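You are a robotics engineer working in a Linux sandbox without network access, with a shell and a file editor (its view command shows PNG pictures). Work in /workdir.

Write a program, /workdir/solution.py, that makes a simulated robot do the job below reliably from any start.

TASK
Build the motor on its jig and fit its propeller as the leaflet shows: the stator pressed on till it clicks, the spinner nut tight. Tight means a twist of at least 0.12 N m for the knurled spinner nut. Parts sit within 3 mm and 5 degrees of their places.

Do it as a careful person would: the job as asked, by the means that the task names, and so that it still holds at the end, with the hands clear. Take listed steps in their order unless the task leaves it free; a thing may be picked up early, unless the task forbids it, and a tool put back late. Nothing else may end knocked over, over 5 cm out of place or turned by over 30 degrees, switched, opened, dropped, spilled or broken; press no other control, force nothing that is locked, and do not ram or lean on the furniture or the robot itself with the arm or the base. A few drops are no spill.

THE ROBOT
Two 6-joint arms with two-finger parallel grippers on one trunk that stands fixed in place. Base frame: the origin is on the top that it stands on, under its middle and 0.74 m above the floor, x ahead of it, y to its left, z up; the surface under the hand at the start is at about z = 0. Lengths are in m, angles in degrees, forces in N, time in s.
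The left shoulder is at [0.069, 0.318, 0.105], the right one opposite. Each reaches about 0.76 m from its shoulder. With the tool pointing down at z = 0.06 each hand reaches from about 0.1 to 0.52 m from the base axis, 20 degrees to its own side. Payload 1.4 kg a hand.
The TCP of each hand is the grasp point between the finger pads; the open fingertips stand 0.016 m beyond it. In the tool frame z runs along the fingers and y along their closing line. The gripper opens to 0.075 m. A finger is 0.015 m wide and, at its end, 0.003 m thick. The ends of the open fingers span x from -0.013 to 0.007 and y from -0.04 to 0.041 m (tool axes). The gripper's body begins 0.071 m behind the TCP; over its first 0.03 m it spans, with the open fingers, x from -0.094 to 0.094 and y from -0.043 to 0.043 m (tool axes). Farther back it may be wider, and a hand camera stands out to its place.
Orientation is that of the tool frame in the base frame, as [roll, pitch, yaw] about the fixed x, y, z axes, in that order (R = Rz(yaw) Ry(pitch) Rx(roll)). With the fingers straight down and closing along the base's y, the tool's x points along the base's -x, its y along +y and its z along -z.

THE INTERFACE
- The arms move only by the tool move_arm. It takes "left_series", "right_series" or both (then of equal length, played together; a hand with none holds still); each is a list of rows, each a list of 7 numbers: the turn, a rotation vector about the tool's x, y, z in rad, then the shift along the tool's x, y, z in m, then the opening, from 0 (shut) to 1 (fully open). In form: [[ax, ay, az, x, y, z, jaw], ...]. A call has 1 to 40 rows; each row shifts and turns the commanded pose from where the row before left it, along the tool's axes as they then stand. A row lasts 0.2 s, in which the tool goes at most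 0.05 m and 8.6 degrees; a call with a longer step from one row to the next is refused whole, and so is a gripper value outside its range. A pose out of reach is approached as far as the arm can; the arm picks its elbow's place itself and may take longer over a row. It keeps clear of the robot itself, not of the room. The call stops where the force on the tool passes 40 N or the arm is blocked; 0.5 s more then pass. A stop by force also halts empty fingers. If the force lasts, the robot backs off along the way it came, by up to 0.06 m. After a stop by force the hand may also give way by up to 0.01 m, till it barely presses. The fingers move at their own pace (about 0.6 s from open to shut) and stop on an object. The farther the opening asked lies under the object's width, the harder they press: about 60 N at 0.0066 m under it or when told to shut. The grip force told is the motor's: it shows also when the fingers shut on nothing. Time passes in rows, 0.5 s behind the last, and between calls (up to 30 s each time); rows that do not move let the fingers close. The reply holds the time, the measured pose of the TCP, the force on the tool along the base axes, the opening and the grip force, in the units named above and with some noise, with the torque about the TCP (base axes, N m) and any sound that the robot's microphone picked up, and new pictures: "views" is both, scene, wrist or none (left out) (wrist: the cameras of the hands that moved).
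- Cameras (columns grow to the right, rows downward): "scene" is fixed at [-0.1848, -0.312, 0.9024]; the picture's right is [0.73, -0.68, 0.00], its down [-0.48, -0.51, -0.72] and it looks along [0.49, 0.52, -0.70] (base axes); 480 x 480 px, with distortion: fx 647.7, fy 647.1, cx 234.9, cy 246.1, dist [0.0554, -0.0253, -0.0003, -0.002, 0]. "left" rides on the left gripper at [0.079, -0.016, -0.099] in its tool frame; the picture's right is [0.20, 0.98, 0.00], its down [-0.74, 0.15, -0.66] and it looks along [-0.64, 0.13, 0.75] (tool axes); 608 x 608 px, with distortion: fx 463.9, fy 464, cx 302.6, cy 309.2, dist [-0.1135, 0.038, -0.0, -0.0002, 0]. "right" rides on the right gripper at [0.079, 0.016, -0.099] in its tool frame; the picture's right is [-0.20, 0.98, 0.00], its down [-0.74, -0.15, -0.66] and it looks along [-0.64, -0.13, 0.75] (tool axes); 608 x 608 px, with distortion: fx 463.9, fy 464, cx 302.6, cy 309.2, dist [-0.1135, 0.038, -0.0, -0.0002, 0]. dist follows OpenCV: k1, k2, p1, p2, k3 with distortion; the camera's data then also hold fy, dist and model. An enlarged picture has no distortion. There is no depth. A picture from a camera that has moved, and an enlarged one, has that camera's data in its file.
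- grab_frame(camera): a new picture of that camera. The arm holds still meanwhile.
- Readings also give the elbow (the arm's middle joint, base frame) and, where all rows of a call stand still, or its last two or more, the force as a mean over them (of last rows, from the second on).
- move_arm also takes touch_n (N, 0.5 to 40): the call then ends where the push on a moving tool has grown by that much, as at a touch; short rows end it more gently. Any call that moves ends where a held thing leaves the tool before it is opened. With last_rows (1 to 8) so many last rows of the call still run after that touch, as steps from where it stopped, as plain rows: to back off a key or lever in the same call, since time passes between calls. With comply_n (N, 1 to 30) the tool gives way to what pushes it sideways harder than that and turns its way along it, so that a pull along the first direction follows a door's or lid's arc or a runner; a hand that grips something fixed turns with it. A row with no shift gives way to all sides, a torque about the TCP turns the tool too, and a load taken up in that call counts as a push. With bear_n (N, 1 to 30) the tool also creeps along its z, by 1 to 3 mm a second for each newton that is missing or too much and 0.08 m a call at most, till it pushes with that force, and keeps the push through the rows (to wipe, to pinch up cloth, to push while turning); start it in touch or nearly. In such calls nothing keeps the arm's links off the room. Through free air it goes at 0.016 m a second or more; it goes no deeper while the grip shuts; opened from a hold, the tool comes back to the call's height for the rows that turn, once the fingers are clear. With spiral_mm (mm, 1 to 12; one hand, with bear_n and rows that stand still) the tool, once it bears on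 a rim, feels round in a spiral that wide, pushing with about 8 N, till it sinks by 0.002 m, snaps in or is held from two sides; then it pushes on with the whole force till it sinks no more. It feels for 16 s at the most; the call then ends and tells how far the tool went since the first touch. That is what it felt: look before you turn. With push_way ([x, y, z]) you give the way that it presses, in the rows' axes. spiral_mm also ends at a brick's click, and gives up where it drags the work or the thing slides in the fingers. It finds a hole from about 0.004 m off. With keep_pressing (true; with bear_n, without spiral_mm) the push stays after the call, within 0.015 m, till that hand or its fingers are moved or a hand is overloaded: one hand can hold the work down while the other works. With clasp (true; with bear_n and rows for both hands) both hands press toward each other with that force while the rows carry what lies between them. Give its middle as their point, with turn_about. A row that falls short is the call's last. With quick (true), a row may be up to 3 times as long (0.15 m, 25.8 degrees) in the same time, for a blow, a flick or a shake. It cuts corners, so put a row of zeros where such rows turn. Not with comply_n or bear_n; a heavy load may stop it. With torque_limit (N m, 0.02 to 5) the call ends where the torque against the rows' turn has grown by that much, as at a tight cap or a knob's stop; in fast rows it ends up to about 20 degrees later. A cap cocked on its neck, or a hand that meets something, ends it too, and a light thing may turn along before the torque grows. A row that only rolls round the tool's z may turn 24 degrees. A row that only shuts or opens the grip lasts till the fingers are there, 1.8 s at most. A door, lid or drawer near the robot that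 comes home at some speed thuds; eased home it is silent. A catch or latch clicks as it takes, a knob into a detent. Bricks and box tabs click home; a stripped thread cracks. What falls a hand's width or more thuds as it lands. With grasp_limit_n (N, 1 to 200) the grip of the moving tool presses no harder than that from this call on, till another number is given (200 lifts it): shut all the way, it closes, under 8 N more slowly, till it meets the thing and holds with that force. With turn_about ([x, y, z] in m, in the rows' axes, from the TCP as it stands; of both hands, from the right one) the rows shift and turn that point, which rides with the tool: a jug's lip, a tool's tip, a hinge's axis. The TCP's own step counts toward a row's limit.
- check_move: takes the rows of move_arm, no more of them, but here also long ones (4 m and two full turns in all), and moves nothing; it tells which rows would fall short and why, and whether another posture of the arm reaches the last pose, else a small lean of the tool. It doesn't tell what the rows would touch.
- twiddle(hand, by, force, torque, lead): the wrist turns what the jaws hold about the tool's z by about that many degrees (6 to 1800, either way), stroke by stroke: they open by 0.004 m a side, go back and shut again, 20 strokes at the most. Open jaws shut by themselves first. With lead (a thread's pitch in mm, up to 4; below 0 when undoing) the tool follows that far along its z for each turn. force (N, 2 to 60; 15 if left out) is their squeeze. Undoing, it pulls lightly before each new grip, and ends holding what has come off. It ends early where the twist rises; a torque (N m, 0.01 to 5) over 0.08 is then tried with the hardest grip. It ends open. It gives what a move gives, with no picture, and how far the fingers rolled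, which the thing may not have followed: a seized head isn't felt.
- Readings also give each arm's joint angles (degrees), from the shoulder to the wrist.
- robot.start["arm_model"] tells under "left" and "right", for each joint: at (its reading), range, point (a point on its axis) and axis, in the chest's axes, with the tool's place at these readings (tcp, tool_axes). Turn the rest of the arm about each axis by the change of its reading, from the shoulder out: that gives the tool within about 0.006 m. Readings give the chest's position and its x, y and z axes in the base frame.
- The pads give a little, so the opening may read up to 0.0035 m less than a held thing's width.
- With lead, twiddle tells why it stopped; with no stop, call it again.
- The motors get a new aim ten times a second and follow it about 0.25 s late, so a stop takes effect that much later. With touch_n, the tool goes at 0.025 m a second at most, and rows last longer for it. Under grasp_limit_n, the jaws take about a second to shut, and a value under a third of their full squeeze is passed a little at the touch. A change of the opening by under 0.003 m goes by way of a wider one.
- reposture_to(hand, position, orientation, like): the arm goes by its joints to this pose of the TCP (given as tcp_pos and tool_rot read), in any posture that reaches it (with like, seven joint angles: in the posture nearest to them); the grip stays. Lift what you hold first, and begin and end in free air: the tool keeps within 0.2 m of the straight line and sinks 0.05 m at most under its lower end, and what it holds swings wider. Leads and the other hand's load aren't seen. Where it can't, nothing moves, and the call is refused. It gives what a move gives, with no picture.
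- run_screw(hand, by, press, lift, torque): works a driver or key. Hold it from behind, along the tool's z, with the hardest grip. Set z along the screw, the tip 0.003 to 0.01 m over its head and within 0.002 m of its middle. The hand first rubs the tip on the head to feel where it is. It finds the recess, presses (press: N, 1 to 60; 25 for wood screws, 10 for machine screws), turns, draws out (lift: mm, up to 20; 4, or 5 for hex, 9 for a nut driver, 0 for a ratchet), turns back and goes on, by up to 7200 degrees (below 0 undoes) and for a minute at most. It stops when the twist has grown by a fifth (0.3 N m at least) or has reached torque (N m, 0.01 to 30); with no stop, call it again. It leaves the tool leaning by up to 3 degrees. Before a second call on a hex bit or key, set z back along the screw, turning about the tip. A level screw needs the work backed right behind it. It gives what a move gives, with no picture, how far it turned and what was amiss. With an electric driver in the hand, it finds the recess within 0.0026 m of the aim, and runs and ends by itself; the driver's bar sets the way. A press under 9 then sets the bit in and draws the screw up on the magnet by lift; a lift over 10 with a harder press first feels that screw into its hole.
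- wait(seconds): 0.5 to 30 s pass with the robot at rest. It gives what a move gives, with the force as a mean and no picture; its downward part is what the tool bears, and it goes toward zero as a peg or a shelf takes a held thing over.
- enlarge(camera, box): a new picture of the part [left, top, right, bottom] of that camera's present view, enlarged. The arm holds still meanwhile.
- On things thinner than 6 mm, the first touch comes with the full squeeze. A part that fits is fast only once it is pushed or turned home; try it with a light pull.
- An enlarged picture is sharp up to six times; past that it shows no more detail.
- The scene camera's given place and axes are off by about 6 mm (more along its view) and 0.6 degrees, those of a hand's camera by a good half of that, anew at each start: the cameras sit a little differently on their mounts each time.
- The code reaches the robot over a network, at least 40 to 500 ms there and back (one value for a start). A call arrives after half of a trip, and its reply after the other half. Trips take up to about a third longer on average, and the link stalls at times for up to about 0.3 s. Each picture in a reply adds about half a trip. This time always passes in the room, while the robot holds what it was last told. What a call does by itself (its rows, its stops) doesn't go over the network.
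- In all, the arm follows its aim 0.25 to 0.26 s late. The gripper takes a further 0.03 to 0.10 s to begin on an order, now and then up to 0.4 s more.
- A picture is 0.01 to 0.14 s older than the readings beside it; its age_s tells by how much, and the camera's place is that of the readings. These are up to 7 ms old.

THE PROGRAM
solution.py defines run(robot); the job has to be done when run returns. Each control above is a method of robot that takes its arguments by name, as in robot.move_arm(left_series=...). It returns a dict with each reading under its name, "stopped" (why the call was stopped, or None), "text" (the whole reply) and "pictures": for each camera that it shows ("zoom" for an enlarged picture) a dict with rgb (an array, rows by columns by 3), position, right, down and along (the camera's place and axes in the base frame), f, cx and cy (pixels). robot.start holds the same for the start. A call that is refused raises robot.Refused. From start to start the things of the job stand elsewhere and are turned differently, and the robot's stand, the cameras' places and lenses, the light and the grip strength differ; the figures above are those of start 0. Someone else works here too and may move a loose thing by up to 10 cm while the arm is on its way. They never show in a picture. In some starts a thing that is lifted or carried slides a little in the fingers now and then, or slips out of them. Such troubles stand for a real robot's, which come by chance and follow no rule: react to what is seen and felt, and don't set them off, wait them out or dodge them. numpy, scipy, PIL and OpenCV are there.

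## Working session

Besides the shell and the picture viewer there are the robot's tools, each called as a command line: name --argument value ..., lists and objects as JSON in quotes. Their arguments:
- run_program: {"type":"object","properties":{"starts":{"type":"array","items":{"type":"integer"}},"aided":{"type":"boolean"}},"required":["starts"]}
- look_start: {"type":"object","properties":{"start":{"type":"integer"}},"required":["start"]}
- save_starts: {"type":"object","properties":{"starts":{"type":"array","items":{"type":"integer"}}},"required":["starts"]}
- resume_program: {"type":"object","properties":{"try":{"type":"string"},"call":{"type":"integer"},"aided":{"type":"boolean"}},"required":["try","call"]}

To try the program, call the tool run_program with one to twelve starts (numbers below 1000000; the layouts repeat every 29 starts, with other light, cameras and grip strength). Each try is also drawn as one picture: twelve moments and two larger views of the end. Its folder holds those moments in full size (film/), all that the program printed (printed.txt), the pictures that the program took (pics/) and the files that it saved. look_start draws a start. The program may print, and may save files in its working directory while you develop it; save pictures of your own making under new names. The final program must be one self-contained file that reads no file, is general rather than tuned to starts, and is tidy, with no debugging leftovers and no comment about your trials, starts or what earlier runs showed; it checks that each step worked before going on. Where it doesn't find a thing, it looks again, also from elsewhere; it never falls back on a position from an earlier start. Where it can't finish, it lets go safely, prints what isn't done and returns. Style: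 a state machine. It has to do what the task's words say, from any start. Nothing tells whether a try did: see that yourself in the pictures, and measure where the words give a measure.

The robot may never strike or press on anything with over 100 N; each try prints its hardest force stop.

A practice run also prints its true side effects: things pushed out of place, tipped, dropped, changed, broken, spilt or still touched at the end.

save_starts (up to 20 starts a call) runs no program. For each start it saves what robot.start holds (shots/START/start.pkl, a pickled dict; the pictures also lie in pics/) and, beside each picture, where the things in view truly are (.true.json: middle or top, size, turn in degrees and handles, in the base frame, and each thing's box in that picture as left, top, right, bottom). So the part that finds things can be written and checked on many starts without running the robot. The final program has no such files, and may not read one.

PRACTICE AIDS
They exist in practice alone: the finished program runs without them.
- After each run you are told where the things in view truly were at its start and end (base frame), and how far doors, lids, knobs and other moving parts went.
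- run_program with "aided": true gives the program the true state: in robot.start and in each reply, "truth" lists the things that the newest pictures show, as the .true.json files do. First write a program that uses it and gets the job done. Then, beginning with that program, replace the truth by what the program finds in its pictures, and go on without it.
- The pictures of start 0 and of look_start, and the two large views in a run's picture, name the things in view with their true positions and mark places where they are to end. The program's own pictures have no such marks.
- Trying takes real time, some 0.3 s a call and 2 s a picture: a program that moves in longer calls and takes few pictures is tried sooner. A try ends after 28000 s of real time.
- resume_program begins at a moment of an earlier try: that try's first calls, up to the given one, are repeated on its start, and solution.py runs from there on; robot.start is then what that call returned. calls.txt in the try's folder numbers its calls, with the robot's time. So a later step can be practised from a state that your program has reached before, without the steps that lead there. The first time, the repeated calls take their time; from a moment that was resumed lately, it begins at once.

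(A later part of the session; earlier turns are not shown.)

View /workdir/m.png

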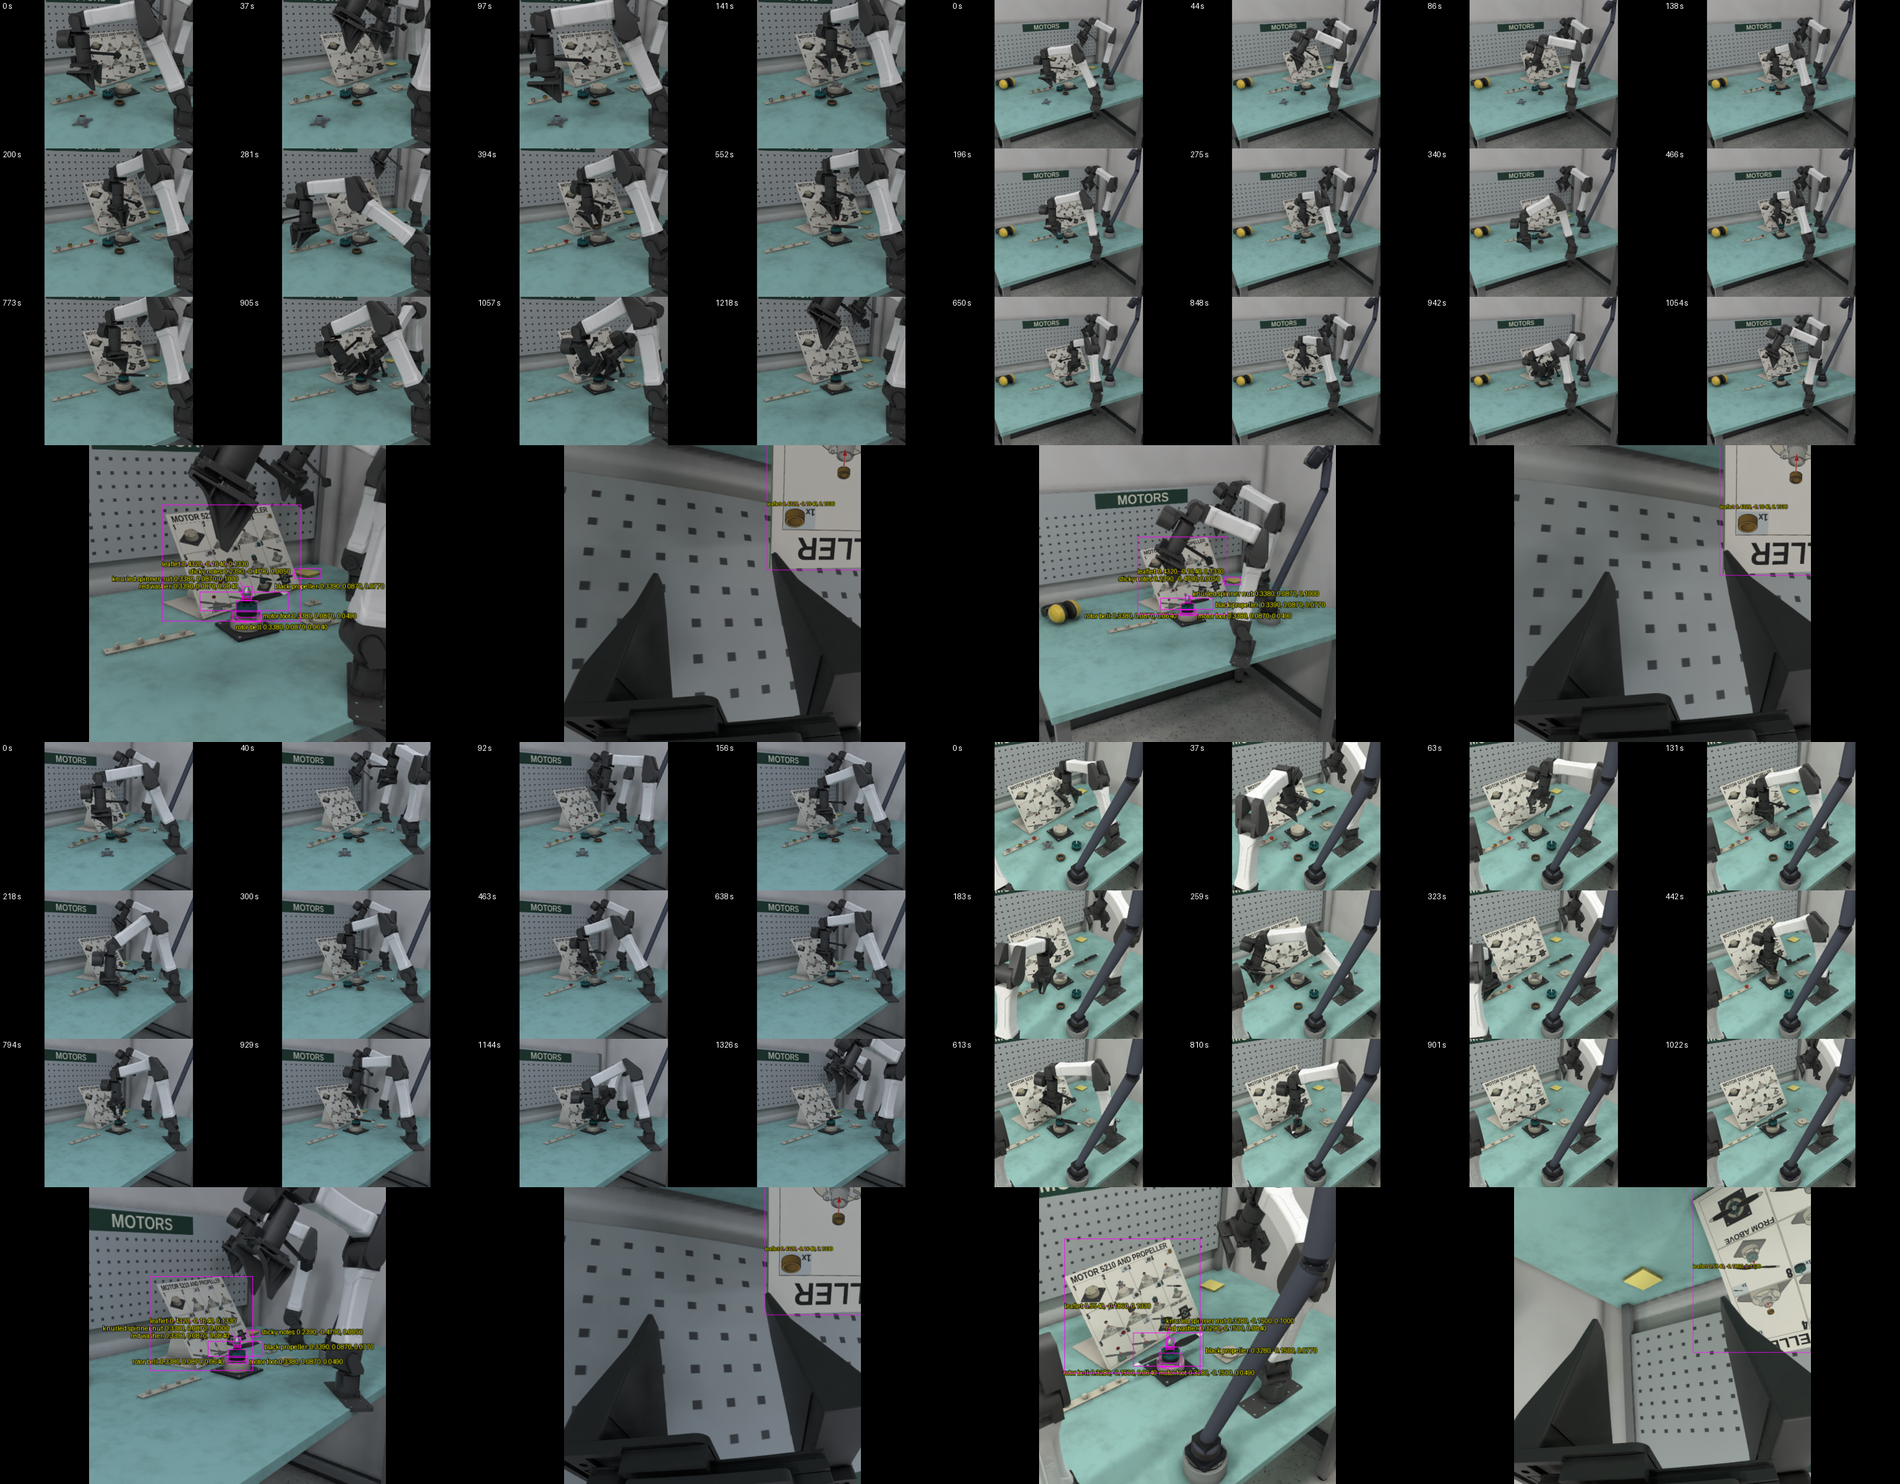

